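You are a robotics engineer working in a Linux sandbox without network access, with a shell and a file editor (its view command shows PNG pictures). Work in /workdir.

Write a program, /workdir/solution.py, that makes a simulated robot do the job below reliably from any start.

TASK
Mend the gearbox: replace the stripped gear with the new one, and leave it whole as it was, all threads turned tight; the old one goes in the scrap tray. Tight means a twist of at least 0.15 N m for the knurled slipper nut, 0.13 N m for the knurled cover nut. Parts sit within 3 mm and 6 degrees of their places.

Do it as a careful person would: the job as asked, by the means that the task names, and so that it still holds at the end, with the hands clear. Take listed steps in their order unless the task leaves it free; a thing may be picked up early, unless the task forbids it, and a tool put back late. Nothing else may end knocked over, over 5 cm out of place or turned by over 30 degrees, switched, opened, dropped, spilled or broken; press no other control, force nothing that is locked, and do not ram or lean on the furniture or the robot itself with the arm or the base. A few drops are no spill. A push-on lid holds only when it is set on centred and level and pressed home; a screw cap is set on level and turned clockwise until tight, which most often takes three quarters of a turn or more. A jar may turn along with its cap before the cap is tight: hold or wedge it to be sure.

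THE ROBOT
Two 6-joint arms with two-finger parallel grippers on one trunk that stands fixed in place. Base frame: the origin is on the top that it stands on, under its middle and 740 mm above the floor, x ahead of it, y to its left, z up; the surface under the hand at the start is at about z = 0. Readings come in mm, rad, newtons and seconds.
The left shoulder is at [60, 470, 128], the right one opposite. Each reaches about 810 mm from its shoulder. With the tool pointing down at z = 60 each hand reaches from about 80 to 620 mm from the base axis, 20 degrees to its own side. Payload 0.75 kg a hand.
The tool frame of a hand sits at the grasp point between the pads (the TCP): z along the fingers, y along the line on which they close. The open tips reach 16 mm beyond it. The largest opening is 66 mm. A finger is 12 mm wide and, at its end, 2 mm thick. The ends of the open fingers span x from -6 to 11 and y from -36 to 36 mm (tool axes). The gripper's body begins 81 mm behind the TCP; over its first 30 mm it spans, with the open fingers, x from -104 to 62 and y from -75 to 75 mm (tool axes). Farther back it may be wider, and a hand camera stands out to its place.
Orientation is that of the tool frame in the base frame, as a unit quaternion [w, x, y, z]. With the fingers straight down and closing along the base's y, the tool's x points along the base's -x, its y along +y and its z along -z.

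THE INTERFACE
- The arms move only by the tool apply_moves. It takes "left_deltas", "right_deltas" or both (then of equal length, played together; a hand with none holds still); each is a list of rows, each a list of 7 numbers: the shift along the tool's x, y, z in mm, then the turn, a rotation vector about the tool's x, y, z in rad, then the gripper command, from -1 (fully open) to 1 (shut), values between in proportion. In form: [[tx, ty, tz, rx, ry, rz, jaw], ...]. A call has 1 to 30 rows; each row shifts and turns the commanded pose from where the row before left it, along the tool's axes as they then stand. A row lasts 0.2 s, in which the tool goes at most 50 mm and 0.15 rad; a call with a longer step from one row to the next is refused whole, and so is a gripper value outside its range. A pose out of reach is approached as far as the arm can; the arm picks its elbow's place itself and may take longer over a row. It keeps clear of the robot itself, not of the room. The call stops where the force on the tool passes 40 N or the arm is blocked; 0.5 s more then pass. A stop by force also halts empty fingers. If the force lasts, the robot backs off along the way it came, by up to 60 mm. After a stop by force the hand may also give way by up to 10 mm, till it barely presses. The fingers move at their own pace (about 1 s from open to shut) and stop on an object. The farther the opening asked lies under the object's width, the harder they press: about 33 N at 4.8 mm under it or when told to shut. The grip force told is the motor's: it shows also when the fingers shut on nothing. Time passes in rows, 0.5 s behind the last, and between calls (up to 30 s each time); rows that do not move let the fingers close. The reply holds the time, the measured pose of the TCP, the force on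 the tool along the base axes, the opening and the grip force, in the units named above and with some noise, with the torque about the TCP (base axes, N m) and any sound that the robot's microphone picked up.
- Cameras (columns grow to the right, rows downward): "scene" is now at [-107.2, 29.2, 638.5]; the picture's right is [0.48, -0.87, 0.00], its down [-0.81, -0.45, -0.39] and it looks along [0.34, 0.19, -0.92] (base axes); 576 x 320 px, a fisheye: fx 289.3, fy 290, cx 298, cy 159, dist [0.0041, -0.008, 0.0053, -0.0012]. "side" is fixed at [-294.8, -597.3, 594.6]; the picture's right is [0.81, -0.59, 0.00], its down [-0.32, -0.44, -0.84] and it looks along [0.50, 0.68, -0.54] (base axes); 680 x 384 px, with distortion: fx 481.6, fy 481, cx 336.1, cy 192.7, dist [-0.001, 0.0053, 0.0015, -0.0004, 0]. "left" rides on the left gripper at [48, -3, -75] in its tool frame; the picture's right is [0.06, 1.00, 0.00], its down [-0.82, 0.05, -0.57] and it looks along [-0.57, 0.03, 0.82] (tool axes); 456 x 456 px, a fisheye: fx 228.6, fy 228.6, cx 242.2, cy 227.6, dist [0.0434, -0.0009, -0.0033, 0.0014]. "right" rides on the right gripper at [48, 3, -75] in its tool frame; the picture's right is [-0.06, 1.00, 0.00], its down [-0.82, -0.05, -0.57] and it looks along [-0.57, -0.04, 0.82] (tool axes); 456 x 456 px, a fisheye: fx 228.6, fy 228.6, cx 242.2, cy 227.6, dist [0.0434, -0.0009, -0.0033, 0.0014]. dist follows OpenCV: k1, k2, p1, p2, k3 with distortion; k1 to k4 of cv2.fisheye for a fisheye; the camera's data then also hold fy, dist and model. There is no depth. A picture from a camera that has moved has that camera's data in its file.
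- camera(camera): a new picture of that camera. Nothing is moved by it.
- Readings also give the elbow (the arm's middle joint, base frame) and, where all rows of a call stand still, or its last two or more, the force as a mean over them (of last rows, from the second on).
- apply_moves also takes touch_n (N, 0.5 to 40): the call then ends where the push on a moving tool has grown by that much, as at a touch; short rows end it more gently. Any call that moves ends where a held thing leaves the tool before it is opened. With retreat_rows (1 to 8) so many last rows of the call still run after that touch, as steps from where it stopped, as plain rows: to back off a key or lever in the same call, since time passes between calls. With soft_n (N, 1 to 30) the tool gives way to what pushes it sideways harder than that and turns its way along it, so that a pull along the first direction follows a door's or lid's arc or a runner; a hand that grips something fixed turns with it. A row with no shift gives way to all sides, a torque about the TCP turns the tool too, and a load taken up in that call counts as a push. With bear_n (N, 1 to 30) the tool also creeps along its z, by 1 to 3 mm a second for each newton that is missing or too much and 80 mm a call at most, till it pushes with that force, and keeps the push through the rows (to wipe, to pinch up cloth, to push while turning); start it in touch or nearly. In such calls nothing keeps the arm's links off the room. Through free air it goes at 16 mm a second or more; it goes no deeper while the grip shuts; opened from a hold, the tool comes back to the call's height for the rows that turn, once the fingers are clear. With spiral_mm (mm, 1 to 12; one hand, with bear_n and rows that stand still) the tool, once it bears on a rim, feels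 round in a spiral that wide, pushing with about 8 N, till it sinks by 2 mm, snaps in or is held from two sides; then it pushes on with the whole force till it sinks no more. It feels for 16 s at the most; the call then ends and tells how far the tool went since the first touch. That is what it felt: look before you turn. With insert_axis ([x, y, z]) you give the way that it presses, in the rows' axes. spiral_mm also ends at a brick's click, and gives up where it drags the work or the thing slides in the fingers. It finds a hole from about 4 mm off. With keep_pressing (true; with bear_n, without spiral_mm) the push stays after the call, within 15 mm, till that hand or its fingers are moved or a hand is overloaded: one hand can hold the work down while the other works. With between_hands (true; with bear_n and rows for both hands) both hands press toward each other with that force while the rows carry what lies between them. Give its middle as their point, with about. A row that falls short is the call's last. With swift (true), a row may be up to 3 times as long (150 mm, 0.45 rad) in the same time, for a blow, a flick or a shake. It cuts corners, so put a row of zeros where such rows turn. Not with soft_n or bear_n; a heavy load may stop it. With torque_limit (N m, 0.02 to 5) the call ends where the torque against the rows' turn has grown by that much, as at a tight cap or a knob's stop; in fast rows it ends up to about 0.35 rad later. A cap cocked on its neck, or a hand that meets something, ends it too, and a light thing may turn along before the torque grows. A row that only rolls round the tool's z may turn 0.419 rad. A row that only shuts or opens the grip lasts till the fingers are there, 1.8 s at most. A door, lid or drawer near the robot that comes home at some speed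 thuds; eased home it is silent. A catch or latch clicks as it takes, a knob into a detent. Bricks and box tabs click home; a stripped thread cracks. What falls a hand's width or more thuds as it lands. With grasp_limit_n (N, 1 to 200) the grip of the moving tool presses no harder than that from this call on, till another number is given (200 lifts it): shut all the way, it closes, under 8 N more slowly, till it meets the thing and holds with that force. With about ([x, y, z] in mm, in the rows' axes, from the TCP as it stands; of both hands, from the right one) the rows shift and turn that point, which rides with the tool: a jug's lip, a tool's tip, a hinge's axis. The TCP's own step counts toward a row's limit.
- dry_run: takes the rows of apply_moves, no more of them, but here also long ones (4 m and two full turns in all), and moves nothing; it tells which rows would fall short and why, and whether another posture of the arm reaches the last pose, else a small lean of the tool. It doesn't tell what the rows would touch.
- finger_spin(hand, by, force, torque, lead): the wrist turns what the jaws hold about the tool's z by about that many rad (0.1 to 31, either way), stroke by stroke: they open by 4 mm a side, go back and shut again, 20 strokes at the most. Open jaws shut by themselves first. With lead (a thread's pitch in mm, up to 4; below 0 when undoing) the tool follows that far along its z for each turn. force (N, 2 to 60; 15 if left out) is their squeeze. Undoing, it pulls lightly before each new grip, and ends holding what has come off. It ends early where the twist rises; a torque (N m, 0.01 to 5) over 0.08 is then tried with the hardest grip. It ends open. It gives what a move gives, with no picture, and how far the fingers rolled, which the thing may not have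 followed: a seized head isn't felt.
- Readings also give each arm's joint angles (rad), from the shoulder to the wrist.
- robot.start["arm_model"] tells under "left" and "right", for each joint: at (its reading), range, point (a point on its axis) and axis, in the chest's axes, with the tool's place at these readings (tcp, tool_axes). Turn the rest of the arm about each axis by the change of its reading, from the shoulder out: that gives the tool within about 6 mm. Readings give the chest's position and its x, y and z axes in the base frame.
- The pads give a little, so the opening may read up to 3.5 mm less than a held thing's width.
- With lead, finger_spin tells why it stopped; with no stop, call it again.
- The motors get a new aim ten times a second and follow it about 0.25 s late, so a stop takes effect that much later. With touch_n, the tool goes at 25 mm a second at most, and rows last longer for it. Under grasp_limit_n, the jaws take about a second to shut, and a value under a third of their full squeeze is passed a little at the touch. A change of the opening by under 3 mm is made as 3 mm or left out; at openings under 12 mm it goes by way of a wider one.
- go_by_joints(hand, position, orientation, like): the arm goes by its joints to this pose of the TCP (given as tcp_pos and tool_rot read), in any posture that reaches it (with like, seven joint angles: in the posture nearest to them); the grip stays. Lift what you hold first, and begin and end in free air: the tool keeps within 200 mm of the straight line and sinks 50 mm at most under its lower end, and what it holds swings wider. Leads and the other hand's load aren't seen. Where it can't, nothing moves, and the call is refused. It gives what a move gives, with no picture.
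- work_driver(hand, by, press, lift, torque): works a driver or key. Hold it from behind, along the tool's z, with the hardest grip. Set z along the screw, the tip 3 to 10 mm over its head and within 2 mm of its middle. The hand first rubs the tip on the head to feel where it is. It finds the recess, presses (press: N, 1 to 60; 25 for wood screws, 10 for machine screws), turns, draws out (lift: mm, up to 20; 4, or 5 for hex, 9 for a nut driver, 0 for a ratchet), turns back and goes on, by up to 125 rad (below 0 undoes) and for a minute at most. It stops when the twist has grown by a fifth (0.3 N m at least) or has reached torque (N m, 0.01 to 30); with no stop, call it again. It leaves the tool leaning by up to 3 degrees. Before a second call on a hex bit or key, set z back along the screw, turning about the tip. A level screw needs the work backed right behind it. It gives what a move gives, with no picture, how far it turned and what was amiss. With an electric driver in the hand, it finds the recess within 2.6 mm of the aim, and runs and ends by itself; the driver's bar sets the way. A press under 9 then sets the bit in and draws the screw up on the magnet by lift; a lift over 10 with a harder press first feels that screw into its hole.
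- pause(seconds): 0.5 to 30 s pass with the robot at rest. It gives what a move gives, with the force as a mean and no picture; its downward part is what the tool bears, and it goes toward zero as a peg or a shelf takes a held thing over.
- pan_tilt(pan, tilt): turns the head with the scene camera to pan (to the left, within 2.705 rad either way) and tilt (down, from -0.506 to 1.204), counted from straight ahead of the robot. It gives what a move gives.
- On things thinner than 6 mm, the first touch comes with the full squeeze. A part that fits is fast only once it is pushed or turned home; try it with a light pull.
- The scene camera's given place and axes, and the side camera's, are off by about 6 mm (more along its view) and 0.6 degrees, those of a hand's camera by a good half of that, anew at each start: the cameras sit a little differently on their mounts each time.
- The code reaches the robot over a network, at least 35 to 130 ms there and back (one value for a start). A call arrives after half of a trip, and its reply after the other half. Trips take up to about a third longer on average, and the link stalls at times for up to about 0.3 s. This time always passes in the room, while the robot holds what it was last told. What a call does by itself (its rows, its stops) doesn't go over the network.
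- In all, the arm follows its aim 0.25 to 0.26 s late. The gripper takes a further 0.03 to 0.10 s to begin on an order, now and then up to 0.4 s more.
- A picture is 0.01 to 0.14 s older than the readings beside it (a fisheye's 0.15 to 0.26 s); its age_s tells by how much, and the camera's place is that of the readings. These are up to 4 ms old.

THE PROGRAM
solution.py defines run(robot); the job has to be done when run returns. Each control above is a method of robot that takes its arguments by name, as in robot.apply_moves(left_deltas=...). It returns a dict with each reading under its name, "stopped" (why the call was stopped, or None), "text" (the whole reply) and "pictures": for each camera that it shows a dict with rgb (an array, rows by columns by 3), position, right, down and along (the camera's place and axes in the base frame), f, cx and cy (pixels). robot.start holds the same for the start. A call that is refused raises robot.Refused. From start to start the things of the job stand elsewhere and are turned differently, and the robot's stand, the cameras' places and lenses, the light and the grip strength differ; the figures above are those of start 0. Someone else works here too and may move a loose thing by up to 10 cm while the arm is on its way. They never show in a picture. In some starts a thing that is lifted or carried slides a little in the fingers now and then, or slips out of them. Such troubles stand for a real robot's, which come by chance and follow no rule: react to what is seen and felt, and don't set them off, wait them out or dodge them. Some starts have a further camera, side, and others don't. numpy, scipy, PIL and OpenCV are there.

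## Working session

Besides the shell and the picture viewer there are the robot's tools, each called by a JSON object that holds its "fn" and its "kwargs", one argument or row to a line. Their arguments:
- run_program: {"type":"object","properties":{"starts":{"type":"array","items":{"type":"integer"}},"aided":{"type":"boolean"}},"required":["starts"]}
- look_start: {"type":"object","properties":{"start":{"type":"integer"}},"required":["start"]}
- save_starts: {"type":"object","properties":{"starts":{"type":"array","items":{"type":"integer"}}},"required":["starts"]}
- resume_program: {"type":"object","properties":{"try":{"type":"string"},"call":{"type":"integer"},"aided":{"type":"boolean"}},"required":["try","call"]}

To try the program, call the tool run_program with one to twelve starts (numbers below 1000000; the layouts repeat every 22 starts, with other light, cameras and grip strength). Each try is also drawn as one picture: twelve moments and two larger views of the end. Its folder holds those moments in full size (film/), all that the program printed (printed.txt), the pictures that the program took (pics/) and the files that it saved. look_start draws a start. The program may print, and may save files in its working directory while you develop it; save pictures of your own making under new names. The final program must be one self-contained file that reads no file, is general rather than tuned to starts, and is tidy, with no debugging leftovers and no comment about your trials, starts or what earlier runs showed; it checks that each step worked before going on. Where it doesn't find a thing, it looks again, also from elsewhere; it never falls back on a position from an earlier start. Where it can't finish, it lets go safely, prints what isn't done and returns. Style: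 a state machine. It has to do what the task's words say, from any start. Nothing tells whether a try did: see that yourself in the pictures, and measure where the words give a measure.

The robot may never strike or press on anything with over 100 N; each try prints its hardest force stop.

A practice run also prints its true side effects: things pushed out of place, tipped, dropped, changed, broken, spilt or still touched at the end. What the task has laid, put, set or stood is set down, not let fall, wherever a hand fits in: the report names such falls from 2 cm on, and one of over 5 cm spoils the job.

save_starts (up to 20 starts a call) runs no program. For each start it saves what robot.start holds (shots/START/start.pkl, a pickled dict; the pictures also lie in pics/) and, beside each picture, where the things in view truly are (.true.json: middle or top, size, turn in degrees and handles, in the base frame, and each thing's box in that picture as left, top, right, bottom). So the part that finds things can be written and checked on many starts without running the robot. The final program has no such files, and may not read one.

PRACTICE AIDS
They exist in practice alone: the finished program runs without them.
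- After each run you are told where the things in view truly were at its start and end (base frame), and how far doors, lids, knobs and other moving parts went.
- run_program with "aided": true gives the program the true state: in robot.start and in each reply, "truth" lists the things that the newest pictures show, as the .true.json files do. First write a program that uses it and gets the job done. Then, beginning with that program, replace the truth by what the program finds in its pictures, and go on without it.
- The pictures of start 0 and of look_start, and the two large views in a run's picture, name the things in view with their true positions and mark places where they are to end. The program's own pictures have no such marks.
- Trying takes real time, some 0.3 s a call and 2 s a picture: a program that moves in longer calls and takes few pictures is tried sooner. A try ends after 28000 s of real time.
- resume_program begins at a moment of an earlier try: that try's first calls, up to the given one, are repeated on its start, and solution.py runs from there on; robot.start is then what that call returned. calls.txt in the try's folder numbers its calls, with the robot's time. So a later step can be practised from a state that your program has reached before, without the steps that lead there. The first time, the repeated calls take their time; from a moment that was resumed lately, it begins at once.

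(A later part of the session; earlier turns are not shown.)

```bash
cd /workdir/dev; cat src/70_job.py
```

```text
# ---------------------------------------------------------------- the job

HEAD_POSES = [(0, 1.1), (0.45, 1.1), (-0.45, 1.1), (0, 0.85)]
SIDE_VIEWS = [(150, 0.6, 0), (110, -0.9, 0)]        # height, yaw toward the arm's own side, lean
GEARBOX_VIEWS = [(200, -1.2, 0), (175, 0, 0.25), (175, 1.2, 0), (175, 2.3, 0), (168, 0.5, -0.25), (168, -0.6, 0)]
WORK_HEIGHT = 100.0     # the gearbox is fitted about a point this high, where its place matters
RUNNING_GRIP = 20
FIRM_TWIST = 0.25
MOST_FAILURES, MOST_STEPS = 4, 200


class Job:
    """The state machine. Each state is a method that gives the name of the next."""

    def __init__(self, robot):
        self.robot = robot
        self.arms = [Arm(robot, side) for side in ('left', 'right')]
        self.parts = make_parts()
        self.old_gear, self.new_gear = self.parts[-2:]
        self.new_gear.where = 'lost'
        self.bench = Bench(self.arms, self.parts)
        self.scene_bias = None      # what the scene camera's places are off by
        self.arm = self.part = self.goal = self.trouble = None
        self.failures = Counter()

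    def run(self, state='survey'):
        for _ in range(MOST_STEPS):
            if state is None:
                return
            try:
                state = getattr(self, state)()
            except (Trouble, self.robot.Refused) as trouble:
                step = state.replace('_', ' '), self.part and self.part.name
                print(f'{step[0]} ({step[1] or "all"}): {trouble}')
                self.trouble = trouble
                self.failures[step] += 1
                state = 'give_up' if self.failures[step] > MOST_FAILURES else 'recover'
        self.give_up()

    # -- moving about

    def use(self, arm):
        """Work with this arm; the other gets out of its way."""
        if self.arm not in (None, arm):
            self.travel(self.arm.rest)
        self.arm = arm
        return arm

    def held_part(self):
        return next((part for part in self.parts if part.where == 'held'), None)

    def travel(self, target):
        part = self.held_part()
        height = TRAVEL_HEIGHT if part is None else max(TRAVEL_HEIGHT, part.clear + part.pinch[0] + 3)
        self.arm.follow(self.bench.route(self.arm, target, height, part))

    def rise(self, by):
        """Straight up and slowly, from where the hand may be touching something."""
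        self.arm.move(self.arm.at_height(self.arm.pose.p[2] + by), step=5, free=False)

    # -- looking

    def in_the_way(self, but=None):
        """What may hide a thing from the hand's camera."""
        things = self.bench.mounted(but) + [(FITTINGS, self.bench.places['gearbox'])] + self.bench.tall()
        part = self.held_part()
        return things + ([(part.model, self.arm.pose * part.held)] if part not in (None, but) else [])

    def overview(self):
        """The large things as the scene camera sees them, from the first head pose that shows them all."""
        models = {**THINGS, 'gearbox': self.bench.gearbox_model()}
        for pan, tilt in HEAD_POSES:
            self.robot.pan_tilt(pan=pan, tilt=tilt)
            time.sleep(0.3)
            try:
                return find_things(Shot(self.robot.camera(camera='scene')['pictures']['scene']), models)
            except Trouble as trouble:
                self.trouble = trouble
        raise self.trouble

    def sight_gearbox(self, shot, part=None):
        """Note where the gearbox stands, by its case and by the part on it that is to be gripped."""
        box = self.bench.places['gearbox']
        on_it = placed(part.model, part.x, part.seat + part.rise) if part and not part.askew else []
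        guesses = turns(Pose.upright(*box.p[:2], WORK_HEIGHT, box.yaw), 8, 2)
        fit = locate(shot, placed(CASE + on_it, 0, -WORK_HEIGHT), guesses, 20,
                     [4, 4, 0.3, 0.3 * DEG, 0.3 * DEG, 2 * DEG], self.in_the_way(on_it and part))
        if fit.share < 0.4 or fit.good < 15:
            raise Moved('the gearbox is not where it was')
        self.bench.places['gearbox'] = Pose.upright(*(fit.pose.p - UP * WORK_HEIGHT), fit.pose.yaw)

    def sight_tray(self, shot):
        fit = locate(shot, TRAY, turns(self.bench.places['tray'], 6, 2), 20,
                     [5, 5, 1, 0.3 * DEG, 0.3 * DEG, 3 * DEG], self.in_the_way())
        if fit.share < 0.5 or fit.good < 15:
            raise Moved('the tray is not where it was')
        self.bench.places['tray'] = Pose.upright(*fit.pose.p[:2], 0, fit.pose.yaw)

    def match_loose(self, shot, part, guess, shift):
        """The fit of a part that stands within the shift of a pose, or None."""
        others = self.in_the_way() + [(CASE, self.bench.places['gearbox'])]
        spread = [4, 4, part.radius ** 2 / 1000, 0.002, 0.002, 0.002 if part.round else 0.06]
        fit = locate(shot, part.model, turns(guess, 0 if part.round else 9, 3), shift, spread, others)
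        return fit if part.shows_in(fit, 0.55) else None

    def sight_loose(self, part, shift):
        fit = self.match_loose(self.arm.look(), part, part.pose, shift)
        if fit is None:
            part.where = 'lost'
            raise Trouble('it is not where it was')
        part.pose = Pose.upright(*fit.pose.p[:2], part.pose.p[2], fit.pose.yaw)

    def sight_held(self, shot, part):
        """Note how the part sits in the fingers now. One that has tipped or slid down is askew."""
        self.check_grip(part)
        hand = self.arm.pose
        guesses, spread = [hand * part.held], [2, 2, 0.1, 0.02, 0.02, 0.002]
        if not part.round:
            guesses = [turned for slid, swing in product((0, 4), angles(15, 2.5))
                       for turned in turns(hand * Pose((0, 0, slid), rot((0, swing, 0))) * part.held, 6, 2)]
            spread = [2, 2, 1.5, 0.04, 0.04, 0.04]
        fit = locate(shot, part.model, guesses, 4, spread)
        if fit.share < 0.45:
            part.askew = True
            return
        seen = hand.inv() * part.levelled(fit.pose)
        if part.round and self.goal == 'gearbox' and (seen.p - part.held.p)[0] > 0.8:
            self.failures['slide', part.name] += 1
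            part.askew |= self.failures['slide', part.name] < 3
        part.held, part.askew = seen, part.askew or fit.pose.tilt > 5 * DEG

    def seen_rise(self, shot, part):
        """How far over its seat the part shows on the gearbox, or None if it doesn't."""
        others, spread = self.in_the_way(part), [0.7, 0.7, 2, 0.01, 0.01, 0.01]
        fits = [Fit(shot, part.model, self.bench.mount(part, part.seat + rise), spread, others, (3, 2, 2))
                for rise in (0, 3, 6, 10)]
        fit = max(fits, key=lambda fit: fit.good - fit.count / 2)
        return fit.pose.p[2] - self.bench.mount(part, part.seat).p[2] if part.shows_in(fit, 0.55) else None

    # -- gripping

    def check_grip(self, part):
        if abs(self.arm.gap - part.width) > 3.5:
            raise Trouble(f'the fingers are {self.arm.gap:.0f} mm apart on it')

    def grasp(self, part, target, force=FULL_GRIP):
        """Lower the open fingers round the part and shut them."""
        arm, hover = self.arm, max(0, 3 - part.pinch[0])
        arm.move(target.shifted(UP * hover), step=5)
        arm.centre(target.shifted(UP * hover), 0.9, 6)
        if part.pinch[0] <= 0 and part.where == 'loose':
            self.feel_down()
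            part.pose.p[2] += arm.pose.p[2] - target.p[2]
        elif hover:
            arm.move(arm.pose.shifted(UP * (target.p[2] - arm.pose.p[2])), step=2, free=False)
        arm.shut(force)
        self.check_grip(part)

    def feel_down(self):
        """Lower the hand until it, or what it holds, rests on something."""
        for _ in range(4):
            if self.arm.press(5) < (4 if self.arm.borne > 8 else 1.2):
                return

    def take_hold(self, part, at):
        part.held, part.where = self.arm.pose.inv() * at, 'held'

    def on_mount(self, part, grip, turn=0.0):
        """The fingertips' pose on the mounted part."""
        return part.grasp(self.bench.mount(part), self.bench.places['gearbox'].yaw + grip.yaw + turn, grip.lean)

    def approach(self, part, grip, turn=0.0):
        """Bring the open fingers just over the mounted part, by sight."""
        arm = self.use(grip.arm)
        arm.open(part.opening)
        self.travel(self.on_mount(part, grip, turn).shifted(UP * (part.clear - part.seat - part.rise)))
        self.sight_gearbox(arm.look(), part)
        arm.move(self.on_mount(part, grip, turn).shifted(UP * 12), step=8)
        self.sight_gearbox(arm.look(), part)

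    def lift_off(self, part):
        """Draw the held part up until it is clear of the gearbox."""
        self.rise(part.clear - self.foot(part))
        if self.foot(part) < part.clear - 7:
            part.where = 'mounted'
            raise Trouble('it is held fast')
        self.sight_held(self.arm.look(), part)

    def foot(self, part):
        """The height of the held part's foot over the table."""
        return (self.arm.pose * part.held).p[2] - self.bench.places['gearbox'].p[2]

    def comes_off(self, part):
        """Pull lightly at the nut in the fingers: does it follow, and go on following?"""
        free = self.arm.press(-7) < -1.5 and self.arm.press(-7) < -2
        self.check_grip(part)
        return free

    def turn_nut(self, part, angle, step=0.27, **options):
        """Turn the gripped nut, following its thread. Gives the angle made."""
        lead = part.thread.pitch / (2 * np.pi)
        rise = np.clip(part.rise + lead * angle, 0, part.free_rise) - np.clip(part.rise, 0, part.free_rise)
        made = self.arm.turn(angle, self.bench.mount(part).p, step, rise, **options)
        part.rise = np.clip(part.rise + lead * made, 0, part.free_rise)
        return made

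    def grip_anew(self, part, grip, turn, force):
        """Let go of the nut, turn the hand to the start of the next stroke and grip again."""
        arm = self.arm
        arm.open(part.opening)
        arm.turn(arm.turn_to(self.on_mount(part, grip, turn)), self.bench.mount(part).p, 0.38, free=True)
        self.sight_gearbox(arm.look(), part)
        self.grasp(part, self.on_mount(part, grip, turn), force)

    def pass_gate(self, part, gate):
        """Try the held part at the gate's offsets until it sinks through."""
        arm, grip = self.arm, part.grip
        for x, y, twist in gate.offsets:
            box = self.bench.places['gearbox']
            if gate.loose:
                above = self.bench.mount(part, gate.z + 3) * Pose.upright(x, y, 0, twist)
                target = part.carried(above, box.yaw + grip.yaw)
                arm.move(target, step=4)
                arm.centre(target, 0.6, 6)
            else:
                self.slide(part, gate.z + 3)
                arm.turn(twist, self.bench.mount(part).p, 0.02)
            self.push_down(part, gate.z - gate.sink)
            self.check_grip(part)
            if self.foot(part) < gate.z - gate.sink:
                return
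            self.rise(gate.z + 4 - self.foot(part))
        part.askew = True
        raise Trouble('it does not go on')

    def push_down(self, part, z):
        """Press the held part down softly, till it stops or its foot is well under a height."""
        for presses in range(5):
            made = self.arm.press(min(7, self.foot(part) - part.seat - part.rise + 3))
            if presses and made < 1 or self.foot(part) < z - 3:
                return

    def slide(self, part, z):
        """Lower the held part along the shaft in stages, so that a snag is noticed early."""
        for _ in range(6):
            before = self.foot(part)
            by = min(14, before - z)
            if by < 2:
                return
            self.arm.move(self.arm.pose.shifted(-UP * by), step=4, free=False)
            if by > 6 and before - self.foot(part) < by / 3:
                part.askew = True
                raise Trouble('it sticks on the shaft')

    # -- the states

    def survey(self):
        """Find the large things, and calibrate each arm and its camera against them."""
        bench = self.bench
        for arm in self.arms:
            arm.move(arm.at_height(290), arm.at_height(290, Pose([arm.pose.p[0], *arm.rest.p[1:]], arm.rest.R)),
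                     arm.rest)
        self.arm = None
        rough = self.overview()
        bench.places = dict(rough)
        survey = Survey(self.arms, {name: rough[name] for name in THINGS}, THINGS)
        for arm in self.arms:
            self.use(arm)
            fingers = []
            for gap in (30, WIDEST):
                arm.open(gap)
                fingers.append((arm.look(), arm.gap))
            arm.mount = fit_fingers(fingers, arm.mount)
            own = max(('board', 'tray'), key=lambda name: arm.sign * rough[name].p[1])
            seen = 0
            for name, views in ((own, SIDE_VIEWS), ('gearbox', GEARBOX_VIEWS)):
                for z, yaw, lean in views:
                    self.travel(bench.viewpoint(arm, bench.places[name].p, z, arm.sign * yaw, lean))
                    seen += survey.add(arm, arm.look())
                    bench.places.update(survey.places)
            if seen < 5:
                raise Trouble(f'the {arm.side} camera shows too little')
        survey.refine()
        if survey.refine() > 0.6:
            raise Trouble('the views do not agree')
        self.scene_bias = np.mean([survey.places[name].p - rough[name].p for name in THINGS], 0)
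        bench.places.update(survey.places, leaflet=rough['leaflet'].shifted(self.scene_bias))
        self.new_gear.pose = bench.places['board'].shifted(UP * BOARD_TOP)
        return 'decide'

    def look_round(self):
        """See with the scene camera where the large things stand now."""
        self.travel(self.arm.rest)
        for name, pose in self.overview().items():
            pose, known = pose.shifted(self.scene_bias), self.bench.places[name]
            if length(pose.p - known.p) > 10 or abs(np.sin(pose.yaw - known.yaw)) > 0.1:
                self.bench.places[name] = pose
        return 'decide'

    def decide(self):
        """Choose the part that is next, where it has to go, and the step that brings it on."""
        old = self.old_gear
        missing = [part for part in self.parts[::-1] if part is not old
                   and (part.where != 'mounted' or part.askew or part.thread and not part.tight)]
        if old.where == 'mounted':
            part = self.held_part() or next(part for part in self.parts if part.where == 'mounted')
            self.goal = 'tray' if part is old else 'table'
        elif old.where != 'loose' or not self.bench.in_tray(old.pose):
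            part, self.goal = old, 'tray'
        elif missing:
            part, self.goal = missing[0], 'gearbox'
        else:
            self.part = None
            return 'inspect'
        lost = [part for part in self.parts if part.where == 'lost']
        self.part = part = lost[0] if lost and part.where != 'held' else part
        if part.where == 'lost':
            return 'find'
        if part.where == 'loose':
            return 'pick_up'
        if part.where == 'held':
            return 'put_on' if self.goal == 'gearbox' and not (part.onward or part.askew) else 'set_down'
        if self.goal == 'gearbox' and not part.askew:
            return 'screw_on'
        return 'unscrew' if part.thread else 'take_off'

    def unscrew(self):
        part = self.part
        part.grip, part.onward = self.bench.plan(part, 'table', self.arm)
        part.tight, grip = False, part.grip
        self.approach(part, grip, -grip.span)
        self.grasp(part, self.on_mount(part, grip, -grip.span))
        turned = self.turn_nut(part, grip.span)
        while part.rise < part.free_rise / 2 or not self.comes_off(part):
            if turned > 2 * np.pi * (part.thread.turns + 3):
                raise Trouble('it does not come off')
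            self.grip_anew(part, grip, -grip.span, FULL_GRIP if turned < 3 else RUNNING_GRIP)
            turned += self.turn_nut(part, grip.span)
        self.arm.shut()
        part.held, part.where = part.grasp(Pose(), 0, grip.lean).inv(), 'held'
        self.lift_off(part)
        return 'decide'

    def take_off(self):
        part = self.part
        part.grip, part.onward = self.bench.plan(part, 'tray' if self.goal == 'tray' else 'table', self.arm)
        self.approach(part, part.grip)
        self.grasp(part, self.on_mount(part, part.grip))
        self.take_hold(part, self.bench.mount(part))
        self.lift_off(part)
        return 'decide'

    def set_down(self):
        """Lay the held part in the tray or on a free spot of the table."""
        part, arm, bench, grip = self.part, self.arm, self.bench, self.part.grip
        scrap = self.goal == 'tray' and not part.onward
        spot = bench.in_the_tray() if scrap else bench.free_spot(part, [grip, part.onward or grip])
        yaw = spot and bench.table_yaw(part, spot, grip)
        if yaw is None:
            part.onward = None if part.onward else grip
            raise Trouble('there is no room for it')
        self.travel(part.carried(spot.shifted(UP * (130 if scrap else 25)), yaw))
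        shot = arm.look()
        self.sight_held(shot, part)
        if scrap:
            self.sight_tray(shot)
            spot = bench.in_the_tray()
            arm.move(part.carried(spot.shifted(UP * 45), yaw))
        arm.move(part.carried(spot.shifted(UP * (11 if part.askew else 6)), yaw), step=6)
        self.feel_down()
        at = arm.pose * part.held
        if at.p[2] > spot.p[2] + 7 and not part.askew:
            bench.shunned.append(spot)
            raise Trouble('something lies under it')
        arm.open(part.opening)
        part.where, part.pose, part.askew = 'loose', Pose.upright(*at.p[:2], spot.p[2], at.yaw), False
        self.rise(28)
        self.sight_loose(part, 9)
        return 'decide'

    def find(self):
        """Look for a lost part on the gearbox and round the place where it was last, from several sides."""
        part, bench, last = self.part, self.bench, self.part.pose.p
        arms = sorted(self.arms, key=lambda arm: length(last - arm.shoulder))
        for arm, yaw in product(arms, (0, 1.6, -1.6)):
            self.use(arm).open(WIDEST)
            back = rot(UP * (arm.bearing(last) + yaw))[:, 0] * 45
            self.travel(bench.viewpoint(arm, last - back, 150, yaw))
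            shot = arm.look()
            if length((last - bench.mount(part).p)[:2]) < 15:
                self.sight_gearbox(shot)
                rise = self.seen_rise(shot, part)
                if rise is not None:
                    part.where, part.askew = 'mounted', rise > 2 and not part.thread
                    part.rise = part.free_rise if part.thread else rise * part.askew
                    return 'decide'
            fits = [self.match_loose(shot, part, guess, 3) for guess in self.candidates(shot, part, last)]
            fits = [fit for fit in fits if fit and fit.share > 0.62 and not bench.taken(fit.pose.p)]
            if fits:
                pose = max(fits, key=lambda fit: fit.good).pose
                part.where, part.askew = 'loose', False
                part.pose = Pose.upright(*pose.p[:2], bench.support(pose.p)[1], pose.yaw)
                return 'decide'
        raise Moved('it is nowhere to be seen')

    def candidates(self, shot, part, near):
        """Poses round a point at which the picture has edges like the part's."""
        guesses = [Pose.upright(x, y, self.bench.support((x, y))[1])
                   for x, y in near[:2] + np.mgrid[-120:121:40, -120:121:40].reshape(2, -1).T]
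        if not part.round:
            guesses = [turned for guess in guesses for turned in turns(guess, 180, 10)]
        found = search(shot, part.model, guesses, 20, 2.5, self.in_the_way(), count=10)
        return [Pose([*pose.p[:2], self.bench.support(pose.p)[1]], pose.R) for pose in found]

    def pick_up(self):
        part = self.part
        part.grip, part.onward = self.bench.plan(part, self.goal, self.arm)
        arm, lean = self.use(part.grip.arm), part.grip.lean
        yaw = self.bench.table_yaw(part, part.pose, part.grip)

        def target():
            return part.grasp(part.pose, yaw if part.round else part.pose.yaw + part.grip.yaw, lean)
        arm.open(part.opening)
        self.travel(target().shifted(UP * 45))
        self.sight_loose(part, 12)
        arm.move(target().shifted(UP * 14), step=7)
        self.sight_loose(part, 3)
        self.grasp(part, target())
        self.take_hold(part, part.pose)
        self.rise(22)
        self.sight_held(arm.look(), part)
        return 'decide'

    def put_on(self):
        part, arm, bench, grip = self.part, self.arm, self.bench, self.part.grip

        def above(z):
            return part.carried(bench.mount(part, z), bench.places['gearbox'].yaw + grip.yaw)
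        part.rise = part.free_rise
        self.travel(above(part.clear))
        for z in (None, part.gates[0].z + 9):
            if z:
                arm.move(above(z), step=5)
            shot = arm.look()
            self.sight_held(shot, part)
            self.sight_gearbox(shot)
            if part.askew:
                raise Trouble('it sits askew in the fingers')
        for gate in part.gates:
            self.pass_gate(part, gate)
        if part.thread:
            self.turn_nut(part, -grip.span)
        else:
            self.slide(part, part.seat + 3)
            self.push_down(part, part.seat)
            if self.foot(part) > part.seat + 3:
                part.askew = True
                raise Trouble('it does not go down to its seat')
        part.where = 'mounted'
        if part.thread:
            return 'screw_on'
        arm.open(part.opening)
        self.rise(part.pinch[1] + 10)
        shot = arm.look()
        self.sight_gearbox(shot)
        self.check_seated(shot, part)
        return 'decide'

    def check_seated(self, shot, part):
        rise = self.seen_rise(shot, part)
        if rise is not None and rise > (3.5 if part.thread else 7.5):
            part.askew, part.rise = True, rise
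            raise Trouble(f'it sits {rise:.0f} mm too high')

    def screw_on(self):
        """Run the nut down with a light grip, and tighten it with the full one."""
        part = self.part
        if self.arm.jaw < 1:
            part.grip = self.bench.plan(part, 'table', self.arm)[0]
            self.approach(part, part.grip)
        grip, arm, turned = part.grip, self.arm, 0.0
        while not part.tight:
            if turned > 2 * np.pi * (part.thread.turns + 3):
                part.askew = True
                raise Trouble('it does not get tight')
            self.grip_anew(part, grip, 0, RUNNING_GRIP)
            turned -= self.turn_nut(part, -grip.span, torque_limit=0.08)
            if arm.stalled or turned > 2 * np.pi * (part.thread.turns + 0.5):
                part.tight = self.tighten(part)
                turned += 1
        arm.open(part.opening)
        part.rise = 0.0
        self.rise(20)
        shot = arm.look()
        self.sight_gearbox(shot)
        self.check_seated(shot, part)
        return 'decide'

    def tighten(self, part):
        """Turn the nut on in short strokes till it is firm or the fingers slip round it. Tells whether it is tight."""
        best, loaded = 0.0, 0
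        for _ in range(3):
            self.grip_anew(part, part.grip, 0, FULL_GRIP)
            twists = [0.0, 0.0]
            for twist in self.arm.wring(0.65, self.bench.mount(part).p):
                twists.append(twist)
                best = max(best, np.mean(twists[-3:]))
                loaded += best > 0.1
                if best > FIRM_TWIST:
                    return True
                if self.arm.gap < part.width - 2:
                    break
            if not 0 < loaded < 20:
                break
        return loaded >= 20 and best > part.thread.tight

    def inspect(self):
        """See that the old gear still lies in the tray."""
        self.part, bench = self.old_gear, self.bench
        arm = self.use(min(self.arms, key=lambda arm: length(self.part.pose.p - arm.shoulder)))
        arm.open(WIDEST)
        self.travel(bench.viewpoint(arm, self.part.pose.p, 90))
        self.sight_tray(arm.look())
        self.sight_loose(self.part, 12)
        return 'finish' if bench.in_tray(self.part.pose) else 'decide'

    def finish(self):
        self.travel(self.arm.rest)
        print('The gear is replaced, both nuts are tight and the old gear lies in the scrap tray.')

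    def recover(self):
        """Get the hand clear after a failed step, and note whether it still has its part."""
        arm, part = self.arm, self.held_part()
        if self.scene_bias is None:
            return 'survey'
        if part:
            arm.shut()
            if abs(arm.gap - part.width) > 3.5:
                part.where, part.pose = 'lost', arm.pose * part.held
        if self.held_part():
            self.rise(max(0, part.clear - self.foot(part)))
        else:
            arm.open(self.part.opening if self.part else WIDEST)
            self.rise(max(0, TRAVEL_HEIGHT - arm.pose.p[2]))
        return 'look_round' if isinstance(self.trouble, Moved) else 'decide'

    def give_up(self):
        """Lay down what is held, take the hands away and tell what is left."""
        steps = [self.recover, lambda: self.held_part() and self.set_down(), lambda: self.travel(self.arm.rest)]
        self.part, self.goal = self.held_part() or self.part, 'table'
        for step in steps if self.scene_bias is not None else []:
            try:
                step()
            except (Trouble, self.robot.Refused) as trouble:
                print(trouble)
        old = self.old_gear
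        if old.where != 'loose' or not self.bench.in_tray(old.pose):
            print('Not done: the stripped gear is not in the scrap tray.')
        for part in self.parts:
            if part is not old and (part.where != 'mounted' or part.askew or part.thread and not part.tight):
                print(f'Not done: the {part.name} is not {"tight" if part.thread else "in place"}.')


def run(robot):
    Job(robot).run()
```

```bash
cd /workdir/dev; cat src/10_math.py src/20_arm.py src/40_models.py
```

```text
"""Replace the stripped gear of the gearbox with the new one.

The scene camera finds the things roughly. The hand cameras then calibrate the arms against them and
guide every grip. A state machine takes the parts off one by one, lays them on the table, swaps the
gear and builds the stack up again. Lengths are in mm, angles in rad.
"""
import time
from collections import Counter, namedtuple
from contextlib import suppress
from itertools import islice, product

import cv2
import numpy as np
from scipy.ndimage import gaussian_filter, gaussian_filter1d, map_coordinates
from scipy.optimize import least_squares
from scipy.spatial.transform import Rotation

UP = np.array([0.0, 0.0, 1.0])
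DEG = np.pi / 180


class Trouble(Exception):
    """A step did not work."""


class Moved(Trouble):
    """One of the large things is not where it was."""


# ---------------------------------------------------------------- geometry

def rot(vector):
    return cv2.Rodrigues(np.asarray(vector, float))[0]


def rotvec(matrix):
    return cv2.Rodrigues(np.ascontiguousarray(matrix))[0].ravel()


def wrap(angle):
    return (angle + np.pi) % (2 * np.pi) - np.pi


def nearest_rotation(matrix):
    u, _, vt = np.linalg.svd(matrix)
    return u @ vt


def length(vector):
    return float(np.linalg.norm(vector))


class Pose:
    """A rigid frame: origin p in mm, axes in the columns of R."""

    def __init__(self, p=(0, 0, 0), R=None):
        self.p = np.array(p, float)
        self.R = np.eye(3) if R is None else R

    @staticmethod
    def upright(x, y, z=0.0, yaw=0.0):
        return Pose((x, y, z), rot(UP * yaw))

    def __mul__(self, other):
        return Pose(self.p + self.R @ other.p, self.R @ other.R)

    def __call__(self, points):
        return np.asarray(points, float) @ self.R.T + self.p

    def inv(self):
        return Pose(-self.R.T @ self.p, self.R.T)

    def shifted(self, shift):
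        return Pose(self.p + shift, self.R)

    def nudged(self, step):
        """Shifted by step[:3] and turned about its own origin by step[3:], in the outer axes."""
        return Pose(self.p + step[:3], rot(step[3:]) @ self.R)

    def turned(self, angle, centre):
        """Turned about the upright through the centre."""
        turn = rot(UP * angle)
        return Pose(centre + turn @ (self.p - centre), turn @ self.R)

    def step_to(self, other):
        return np.r_[other.p - self.p, rotvec(other.R @ self.R.T)]

    @property
    def yaw(self):
        return np.arctan2(-self.R[0, 1], self.R[1, 1])

    @property
    def tilt(self):
        return np.arccos(min(1.0, abs(self.R[2, 2])))


def grip_axes(yaw, lean=0.0):
    """Tool axes with the fingers down, leaning about the level line on which they close."""
    return rot(UP * yaw) @ rot((0, lean, 0)) @ np.diag([-1.0, 1.0, -1.0])


# ---------------------------------------------------------------- the arms

JOINTS = [0, 1, 3, 4, 5, 6]
TIP = Pose((2.5, 0, 16))        # the middle between the fingertips, from the TCP
WRIST = Pose((-2.5, 0, -216))   # from the fingertips
WIDEST = 66.0
FULL_GRIP = 200
BASE_TURN_LIMIT = 1.33          # beyond it the arm would meet the trunk
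WRIST_REACH = 596.0
CRANK = 11.3 * DEG


class Arm:
    """One arm. Its poses are those of the fingertips, corrected by the calibration."""

    def __init__(self, robot, side):
        self.robot, self.side = robot, side
        model = robot.start['arm_model'][side]
        chest = np.array(robot.start['chest position'], float)
        self.home = np.array(model['at'])[JOINTS]
        self.range = np.array(model['range'])[JOINTS]
        self.axes = np.array(model['axis'])[JOINTS]
        self.axes /= np.linalg.norm(self.axes, axis=1)[:, None]
        self.pivots = np.array(model['point'])[JOINTS] + chest
        self.tool = Pose(model['tcp'] + chest, nearest_rotation(np.array(model['tool_axes']).T))
        self.shoulder = self.pivots[1]
        self.sign = np.sign(self.shoulder[1])
        self.offset = np.zeros(6)       # true joint angles less the read ones
        self.mount = None               # the camera's pose from the fingertips
        self.rest = Pose((290, self.sign * 385, 250), grip_axes(-self.sign * 0.35))
        self.jaw, self.stalled = -1.0, False
        self.read(robot.start)
        self.aim, self.sent = self.q.copy(), self.tcp

    # -- kinematics

    def chain(self, q):
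        """The TCP's pose at joint angles q, and each joint's axis and pivot."""
        R, t = np.eye(3), np.zeros(3)
        axes, pivots = np.empty((6, 3)), np.empty((6, 3))
        for i, turn in enumerate(q - self.home):
            axes[i], pivots[i] = R @ self.axes[i], R @ self.pivots[i] + t
            R = R @ rot(self.axes[i] * turn)
            t = pivots[i] - R @ self.pivots[i]
        return Pose(t, R) * self.tool, axes, pivots

    def jacobian(self, q, point=TIP):
        tcp, axes, pivots = self.chain(q)
        pose = tcp * point
        return pose, np.vstack([np.cross(axes, pose.p - pivots).T, axes.T])

    def pose_at(self, q):
        return self.chain(q + self.offset)[0] * TIP

    @property
    def pose(self):
        return self.pose_at(self.q)

    def links(self, q):
        """Points along the upper arm, which is cranked at the elbow, and along the forearm."""
        _, axes, (_, shoulder, elbow, _, wrist, _) = self.chain(q + self.offset)
        crank = shoulder + 0.98 * rot(-CRANK * axes[1]) @ (elbow - shoulder)
        return np.vstack([np.linspace(shoulder, crank, 20), np.linspace(elbow, wrist, 14)])

    def bearing(self, point):
        return np.arctan2(point[1] - self.shoulder[1], point[0] - self.shoulder[0])

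    def roll(self, pose):
        """How far the hand is turned at the pose from pointing away from the shoulder."""
        return wrap(pose.yaw - self.bearing(pose(WRIST.p)))

    def turn_to(self, target):
        """The turn about the upright from the hand's pose to the target, by the way that the wrist allows."""
        at = self.pose
        return self.roll(target) + self.bearing(target(WRIST.p)) - self.roll(at) - self.bearing(at(WRIST.p))

    def spare(self, pose):
        """How far inside the arm's reach the pose lies."""
        wrist = pose(WRIST.p)
        out = length((wrist - self.shoulder)[:2])
        base_turn = -self.sign * self.bearing(wrist) - self.offset[0]
        return min((BASE_TURN_LIMIT - base_turn) * out, WRIST_REACH - length(wrist - self.shoulder), out - 120)

    def solve(self, pose, seed=None):
        """Joint readings that put the fingertips at the pose, or None if it is out of reach."""
        if self.spare(pose) < -15:
            return None
        if seed is None:
            q = np.array([-self.sign * self.bearing(pose(WRIST.p)), 0.3, 1.1, 0, 1.7, 0])
            tcp, axes, _ = self.chain(q)
            q[5] = rotvec(pose.R @ tcp.R.T) @ axes[5]
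        else:
            q = seed + self.offset
        for _ in range(40):
            at, J = self.jacobian(q)
            step = np.linalg.lstsq(J, at.step_to(pose), rcond=None)[0]
            size = np.abs(step).max()
            q += step * min(1.0, 0.3 / (size + 1e-12))
            if size < 1e-5:
                q -= self.offset
                return q if self.within_range(q) else None
        return None

    def within_range(self, q):
        return np.all(q > self.range[:, 0] + 0.03) and np.all(q < self.range[:, 1] - 0.03)

    def read(self, reply):
        """Take in the readings; the TCP's pose refines the rounded joint angles."""
        self.reply = reply
        w, x, y, z = reply[self.side + '_tool_rot']
        self.tcp = Pose(reply[self.side + '_tcp_pos'], Rotation.from_quat([x, y, z, w]).as_matrix())
        q = np.array(reply[self.side + '_joint angles'])[JOINTS]
        at, J = self.jacobian(q, Pose())
        weight = 1 / np.array([0.12] * 3 + [0.001] * 3)
        system = np.vstack([J * weight[:, None], np.eye(6) / 0.0006])
        self.q = q + np.linalg.lstsq(system, np.r_[at.step_to(self.tcp) * weight, np.zeros(6)], rcond=None)[0]
        self.gap, self.borne = reply[self.side + '_finger_gap'], reply[self.side + '_force'][2]
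        self.twist = -self.tcp.R[:, 2] @ reply[self.side + '_torque']      # counterclockwise from above

    # -- motion

    def friction(self, q):
        """The middle and the half width of the band in which each joint rests behind its aim."""
        reach = np.linalg.norm((self.chain(q)[2][4] - self.shoulder)[:2]) / 400
        return np.array([0, -7.5 * reach, 0, 0, 0, 0]) / 1000, np.array([2, 10.5 * reach, 5.4, 1.7, 1.7, 2]) / 1000

    def send(self, aims, **options):
        """Play joint aims, a row each, or more where the step is long. False after a stop on torque."""
        rows, aim, longest = [], self.aim, 0.43 if options.get('swift') else 0.145
        for goal in aims:
            step = self.chain(aim)[0].step_to(self.chain(goal)[0])
            count = int(max(length(step[:3]) / 45, length(step[3:]) / longest)) + 1
            rows += [aim + (goal - aim) * (i + 1) / count for i in range(count)]
            aim = goal
        for first in range(0, len(rows), 30):
            deltas = []
            for aim in rows[first:first + 30]:
                tcp = self.chain(aim)[0]
                step = self.sent.inv() * tcp
                deltas.append([float(v) for v in (*step.p, *rotvec(step.R), self.jaw)])
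                self.aim, self.sent = aim, tcp
            self.read(self.robot.apply_moves(**{self.side + '_deltas': deltas}, **options))
            stopped = self.reply['stopped']
            if stopped:
                self.aim, self.sent = self.q.copy(), self.tcp
                if 'torque' not in stopped:
                    raise Trouble(stopped)
                return False
        return True

    def follow(self, path, free=True, **options):
        """Run through joint readings, with the aim led by the friction of each joint that moves.

        In free air, where the arm stops tells how far the command has drifted from our record of it.
        """
        steps = np.diff([self.q, *path], axis=0)
        aims, way, steady = [], np.zeros(6), np.zeros(6)
        for i, q in enumerate(path):
            ahead = steps[i:i + 3].sum(0)
            now = np.where(np.abs(ahead) > 3e-4, np.sign(ahead), way)
            steady = np.where(now * way < 0, -3, steady + 1)
            way = now
            sag, band = self.friction(q)
            aims.append(q + sag + way * band)
        aims += aims[-1:] * (3 if np.abs(steps.sum(0)).max() > 0.02 else 2)
        done = self.send(aims + [q + sag], **options)
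        if done and free:
            lag = q + way * band - self.q
            drift = np.where((steady > 0) & (way != 0), 0.75 * (lag - way * band), lag - np.clip(lag, -band, band))
            self.aim = self.aim - drift
            self.sent = self.chain(self.aim)[0]
        return done

    def track(self, poses):
        path, q = [], self.q
        for pose in poses:
            q = self.solve(pose, q)
            if q is None:
                raise Trouble(f'the {self.side} hand cannot reach {np.round(pose.p)}')
            path.append(q)
        return path

    def line(self, targets, step):
        """Poses on the way through the targets; the wrist goes straight and the hand keeps its lean."""
        poses, at = [], self.pose
        for target in targets:
            first, last = at(WRIST.p), target(WRIST.p)
            turn = self.roll(target) + self.bearing(last) - self.roll(at) - self.bearing(first)
            tilt = rotvec(rot(-UP * turn) @ target.R @ at.R.T)
            count = int(max(length(target.p - at.p) / step, abs(turn) / 0.13, length(tilt) / 0.1)) + 1
            for share in np.arange(1, count + 1) / count:
                axes = rot(UP * turn * share) @ rot(tilt * share) @ at.R
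                poses.append(Pose(first + (last - first) * share, axes) * WRIST.inv())
            at = target
        return poses

    def move(self, *targets, step=30.0, free=True):
        self.follow(self.track(self.line(targets, step)), free)

    def at_height(self, z, pose=None):
        """The pose at that height, or as high as the arm reaches there."""
        pose = pose or self.pose
        lowest = min(z, pose.p[2])
        while z > lowest and self.spare(Pose([*pose.p[:2], z], pose.R)) < 0:
            z -= 2
        return Pose([*pose.p[:2], z], pose.R)

    def centre(self, target, within, tries):
        """In free air, work off what is left of the way to the target."""
        for _ in range(tries):
            at, J = self.jacobian(self.q + self.offset)
            miss = at.step_to(target)
            if length(miss[:3]) > 11:
                raise Trouble(f'something is in the way of the {self.side} hand')
            if length(miss[:2]) < within and abs(miss[2]) < 1.2 and length(miss[3:]) < 0.014:
                return
            step = np.linalg.solve(J, miss)
            step[3:] *= np.abs(step[3:]) > 0.007
            miss[2] *= abs(miss[2]) > 0.8
            step[:3] = np.linalg.solve(J[:3, :3], miss[:3] - J[:3, 3:] @ step[3:])
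            step[:3] *= np.abs(step[:3]) * np.linalg.norm(J[:3, :3], axis=0) > within / 1.8
            self.follow([self.q + step])

    def press(self, depth):
        """Sink by the soft shoulder joint alone, which bears with a few newtons at most. Gives the way made."""
        at, J = self.jacobian(self.q + self.offset)
        step = np.eye(6)[1] * -depth / J[2, 1]
        self.follow([self.q + step * share for share in (1 / 3, 2 / 3, 1)], free=False)
        return at.p[2] - self.pose.p[2]

    def turn(self, angle, centre, step, rise=0.0, free=False, **options):
        """Turn the hand about the upright through the centre. Gives the angle made."""
        at = self.pose
        step = min(step, max(0.135, 7 / length((at(WRIST.p) - centre)[:2])))
        count = int(abs(angle) / step) + 1
        shares = np.arange(1, count + 1) / count
        path = self.track([at.turned(angle * share, centre).shifted(UP * rise * share) for share in shares])
        self.stalled = not self.follow(path, free, swift=step > 0.135, **options)
        return -self.turn_to(at)

    def wring(self, angle, centre):
        """Turn clockwise about the upright through the centre in small steps. Yields the twist after each."""
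        at = self.pose
        for q in self.track([at.turned(-turn, centre) for turn in np.arange(0.04, angle, 0.04)]):
            self.send([q + self.friction(q)[0]])
            yield self.twist

    def open(self, gap):
        self.jaw = float(np.clip(1 - 2 * gap / WIDEST, -1, 1))
        self.send([self.aim])

    def shut(self, force=FULL_GRIP):
        self.jaw = 1.0
        self.send([self.aim], grasp_limit_n=force)

    def look(self):
        time.sleep(0.2)
        shot = Shot(self.robot.camera(camera=self.side)['pictures'][self.side])
        if self.mount is None:
            self.mount = (self.tcp * TIP).inv() * shot.camera
        shot.camera = self.pose * self.mount
        shot.mask_hand(self.mount, self.gap)
        return shot


# ---------------------------------------------------------------- the things

STUD_X = 56.0       # the cover's stud, from the shaft along the gearbox
BOARD_TOP, TRAY_FLOOR = 6.0, 4.0

CASE = [
    Prism(rectangle(175.4, 101, x=-2.8), 3, 10, 'dark', 'outline', solid=False, rough=0.3),
    Prism(egg(0, 35.2, 55.2, 17.5), 59.5, 66, 'blue', 'outline'),
    Prism(circle(6.8, -51.5, count=16), 56, 77.7, 'light', 'top'),
    Prism(circle(4.2, -51.5, count=12), 56, 77.7, 'dark', 'top', solid=False),
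    Prism(circle(33, -45), 8, 56),
    Prism(egg(-3, 24, 42, 22), 8, 60)]
SHAFT = Prism(circle(4, count=12), 66, 131)
FITTINGS = [SHAFT, Prism(circle(4, STUD_X, count=12), 66, 109), Prism(circle(9, 35, count=12), 66, 84)]
COVER = [Prism(egg(0, 32.9, STUD_X, 15.5), 0, 33, 'any', 'top'), Prism(circle(16.2), 33, 69),
         Prism(circle(14.5, count=24), 69, 72.2, 'any', 'top', rough=0.3)]
BOARD = [Prism(rectangle(181, 121), 2, 6, 'yellow', 'outline', solid=False)]
TRAY = [Prism(rectangle(148.6, 109.4, 14), 23, 24.5, 'red', 'far'),
        Prism(rectangle(147, 106.8, 14), 3.8, 5, 'red', 'near', solid=False)]


def placed(model, x, z):
    """The model's pieces moved along x and up."""
    return [Prism((p.points + (x, 0), p.normals), p.foot + z, p.top + z, p.channel, p.rim, p.solid, p.rough)
            for p in model]


def bore(radius, top, channel='any', x=0.0):
    return Prism(circle(radius, x, count=18), 0, top, channel, 'top', solid=False)


THINGS = {
    'gearbox': (CASE + placed([Prism(egg(0, 33.4, STUD_X, 15.6), 0, 33, 'light', 'top'),
                               Prism(circle(14.6), 33, 72, 'light', 'top')], 0, 66)
                + placed([Prism(circle(9.5, count=24), 0, 13, 'blue', 'outline')], STUD_X, 99)),
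    'board': BOARD, 'tray': TRAY}
LEAFLET = [Easel()]

Thread = namedtuple('Thread', 'pitch turns tight')      # turns: from tight till it lies loose on the tip

# A gate is where a part that is lowered may land on something instead of slipping over it: the height of its
# foot there, how far it must sink to be through, and the offsets (x, y, twist) at which to try.
Gate = namedtuple('Gate', 'z sink offsets loose')
SHIFTS = [(0, 0, 0)] * 2 + [(r * np.cos(a), r * np.sin(a), 0) for r, count in ((1.4, 6), (2.5, 8))
                            for a in np.arange(count) * 2 * np.pi / count]
SHAFT_TIP = Gate(131, 4, SHIFTS, True)
PINION = Gate(84, 4, [(0, 0, a * DEG) for a in (0, 2.2, -2.2, 1.1, -1.1, 3.3)], False)
UNDER_KNOB = Gate(101, 4, SHIFTS, True)
STUD_HOLE = Gate(82, 4, [(x / 2, 0, y / STUD_X) for x, y, _ in SHIFTS], True)


class Part:
    """A part that comes off the gearbox: what it is, and what we know of where it is.

    Heights count from its foot. The fingers are `width` apart on it and cover `pinch`, from and to a height.
    `face` is the height of the rims that locate it best, `seat` that of its foot in the gearbox.
    """

    def __init__(self, name, model, width, pinch, face, seat, tint, x=0.0, gates=(SHAFT_TIP,), thread=None):
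        self.name, self.model, self.width, self.pinch, self.face = name, model, width, pinch, face
        self.seat, self.tint, self.x, self.gates, self.thread = seat, tint, x, gates, thread
        self.radius = np.linalg.norm(model[0].points, axis=1).max()
        self.round = self.radius < 30
        self.where = 'mounted'      # or 'held', 'loose' or 'lost'
        self.rise = 0.0             # over its seat, while mounted
        self.pose = None            # while loose; while lost, where it was last
        self.grip = self.held = None    # how the hand has it, and its pose from the fingertips
        self.onward = None          # the grip that takes it on, if it has to be laid down on its way
        self.tight = thread is not None
        self.askew = False          # it sits wrongly, so it has to be laid down and taken afresh

    @property
    def opening(self):
        return min(WIDEST, self.width + (10 if self.thread else 14))

    @property
    def free_rise(self):
        return self.thread.pitch * self.thread.turns if self.thread else 0.0

    @property
    def clear(self):
        """The height of its foot at which it passes over the gearbox."""
        return 148.0 if self.x else 142.0

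    def grasp(self, at, yaw, lean):
        """The fingertips' pose on the part standing at a pose. A nut is taken on the wrist's own axis."""
        low, high = self.pinch
        middle = at.p + UP * ((low + high) / 2 + 5 * abs(np.sin(lean)))
        return Pose(middle, grip_axes(yaw, lean)) * Pose((TIP.p[0] if self.thread else 1.0, 0, (high - low) / 2))

    def carried(self, to, yaw):
        """The fingertips' pose that brings the held part to a pose; a round one keeps to the hand's yaw."""
        if not self.round:
            yaw = to.yaw - (Pose(R=grip_axes(0, self.grip.lean)) * self.held).yaw
        axes = grip_axes(yaw, self.grip.lean)
        return Pose(to.p - axes @ self.held.p, axes)

    def shows_in(self, fit, share):
        """Whether the fit has found enough of the part's rims, and its colour inside them."""
        return fit.share > share and fit.good >= 10 and fit.has_tint(self.model[0].channel, self.tint)

    def levelled(self, pose):
        return Pose.upright(*(pose(UP * self.face) - UP * self.face), pose.yaw)


def make_parts():
    """The parts in the order in which they come off, and last the new gear."""
    def gear(name, radius, rough, tint):
        model = [Prism(circle(radius, count=40), 0, 7.5, 'any', 'top', rough=rough),
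                 Prism(circle(15.7, count=24), 7.5, 11.8, 'any', 'far'), bore(3.95, 11.8, 'dark')]
        return Part(name, model, 55, (2.5, 8), 11, 74, tint, gates=(SHAFT_TIP, PINION))

    return [
        Part('cover nut', [Prism(circle(9.4, count=28), 3.2, 12.6, 'blue', 'outline', rough=0.15), bore(3, 13)],
             19, (4, 13), 13, 99, (38, 86, 177), STUD_X, [Gate(108.5, 1.3, SHIFTS, True)], Thread(1.0, 6.5, 0.13)),
        Part('cover', COVER + [bore(2.95, 33, 'dark', STUD_X)],
             32.3, (52, 70), 33, 66, (160, 155, 152), 0, (UNDER_KNOB, STUD_HOLE)),
        Part('slipper nut', [Prism(circle(11, count=28), 3.2, 10.7, 'red', 'outline', rough=0.15), bore(4, 11)],
             21.8, (3, 11), 11, 121, (238, 34, 27), 0, [Gate(131, 1.3, SHIFTS, True)], Thread(1.25, 6.3, 0.15)),
        Part('collar', [Prism(circle(10.2, count=28), 2.6, 6.2, 'yellow', 'outline'), bore(4.15, 7)],
             19, (1.5, 7), 7, 114, (205, 148, 44)),
        Part('spring', [Prism(circle(6.75, count=32), 3.5, 12, 'green', 'outline', rough=0.4)],
             13.8, (4, 12), 11.5, 101, (45, 130, 50)),
        Part('pressure plate', [Prism(circle(19), 0, 3.1, 'any', 'top'),
                                Prism(circle(9.2, count=24), 3.1, 11.2, 'any', 'far'), bore(4.05, 11)],
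             18.6, (6, 11), 7, 90, (180, 175, 175)),
        Part('friction disc', [Prism(circle(20.5), 0.6, 3.8, 'red', 'outline'), bore(4.15, 4)],
             39.5, (0, 4), 4, 86, (205, 88, 54)),
        gear('stripped gear', 26.6, 1.6, (200, 160, 100)), gear('new gear', 27.7, 1.0, (240, 235, 225))]
```

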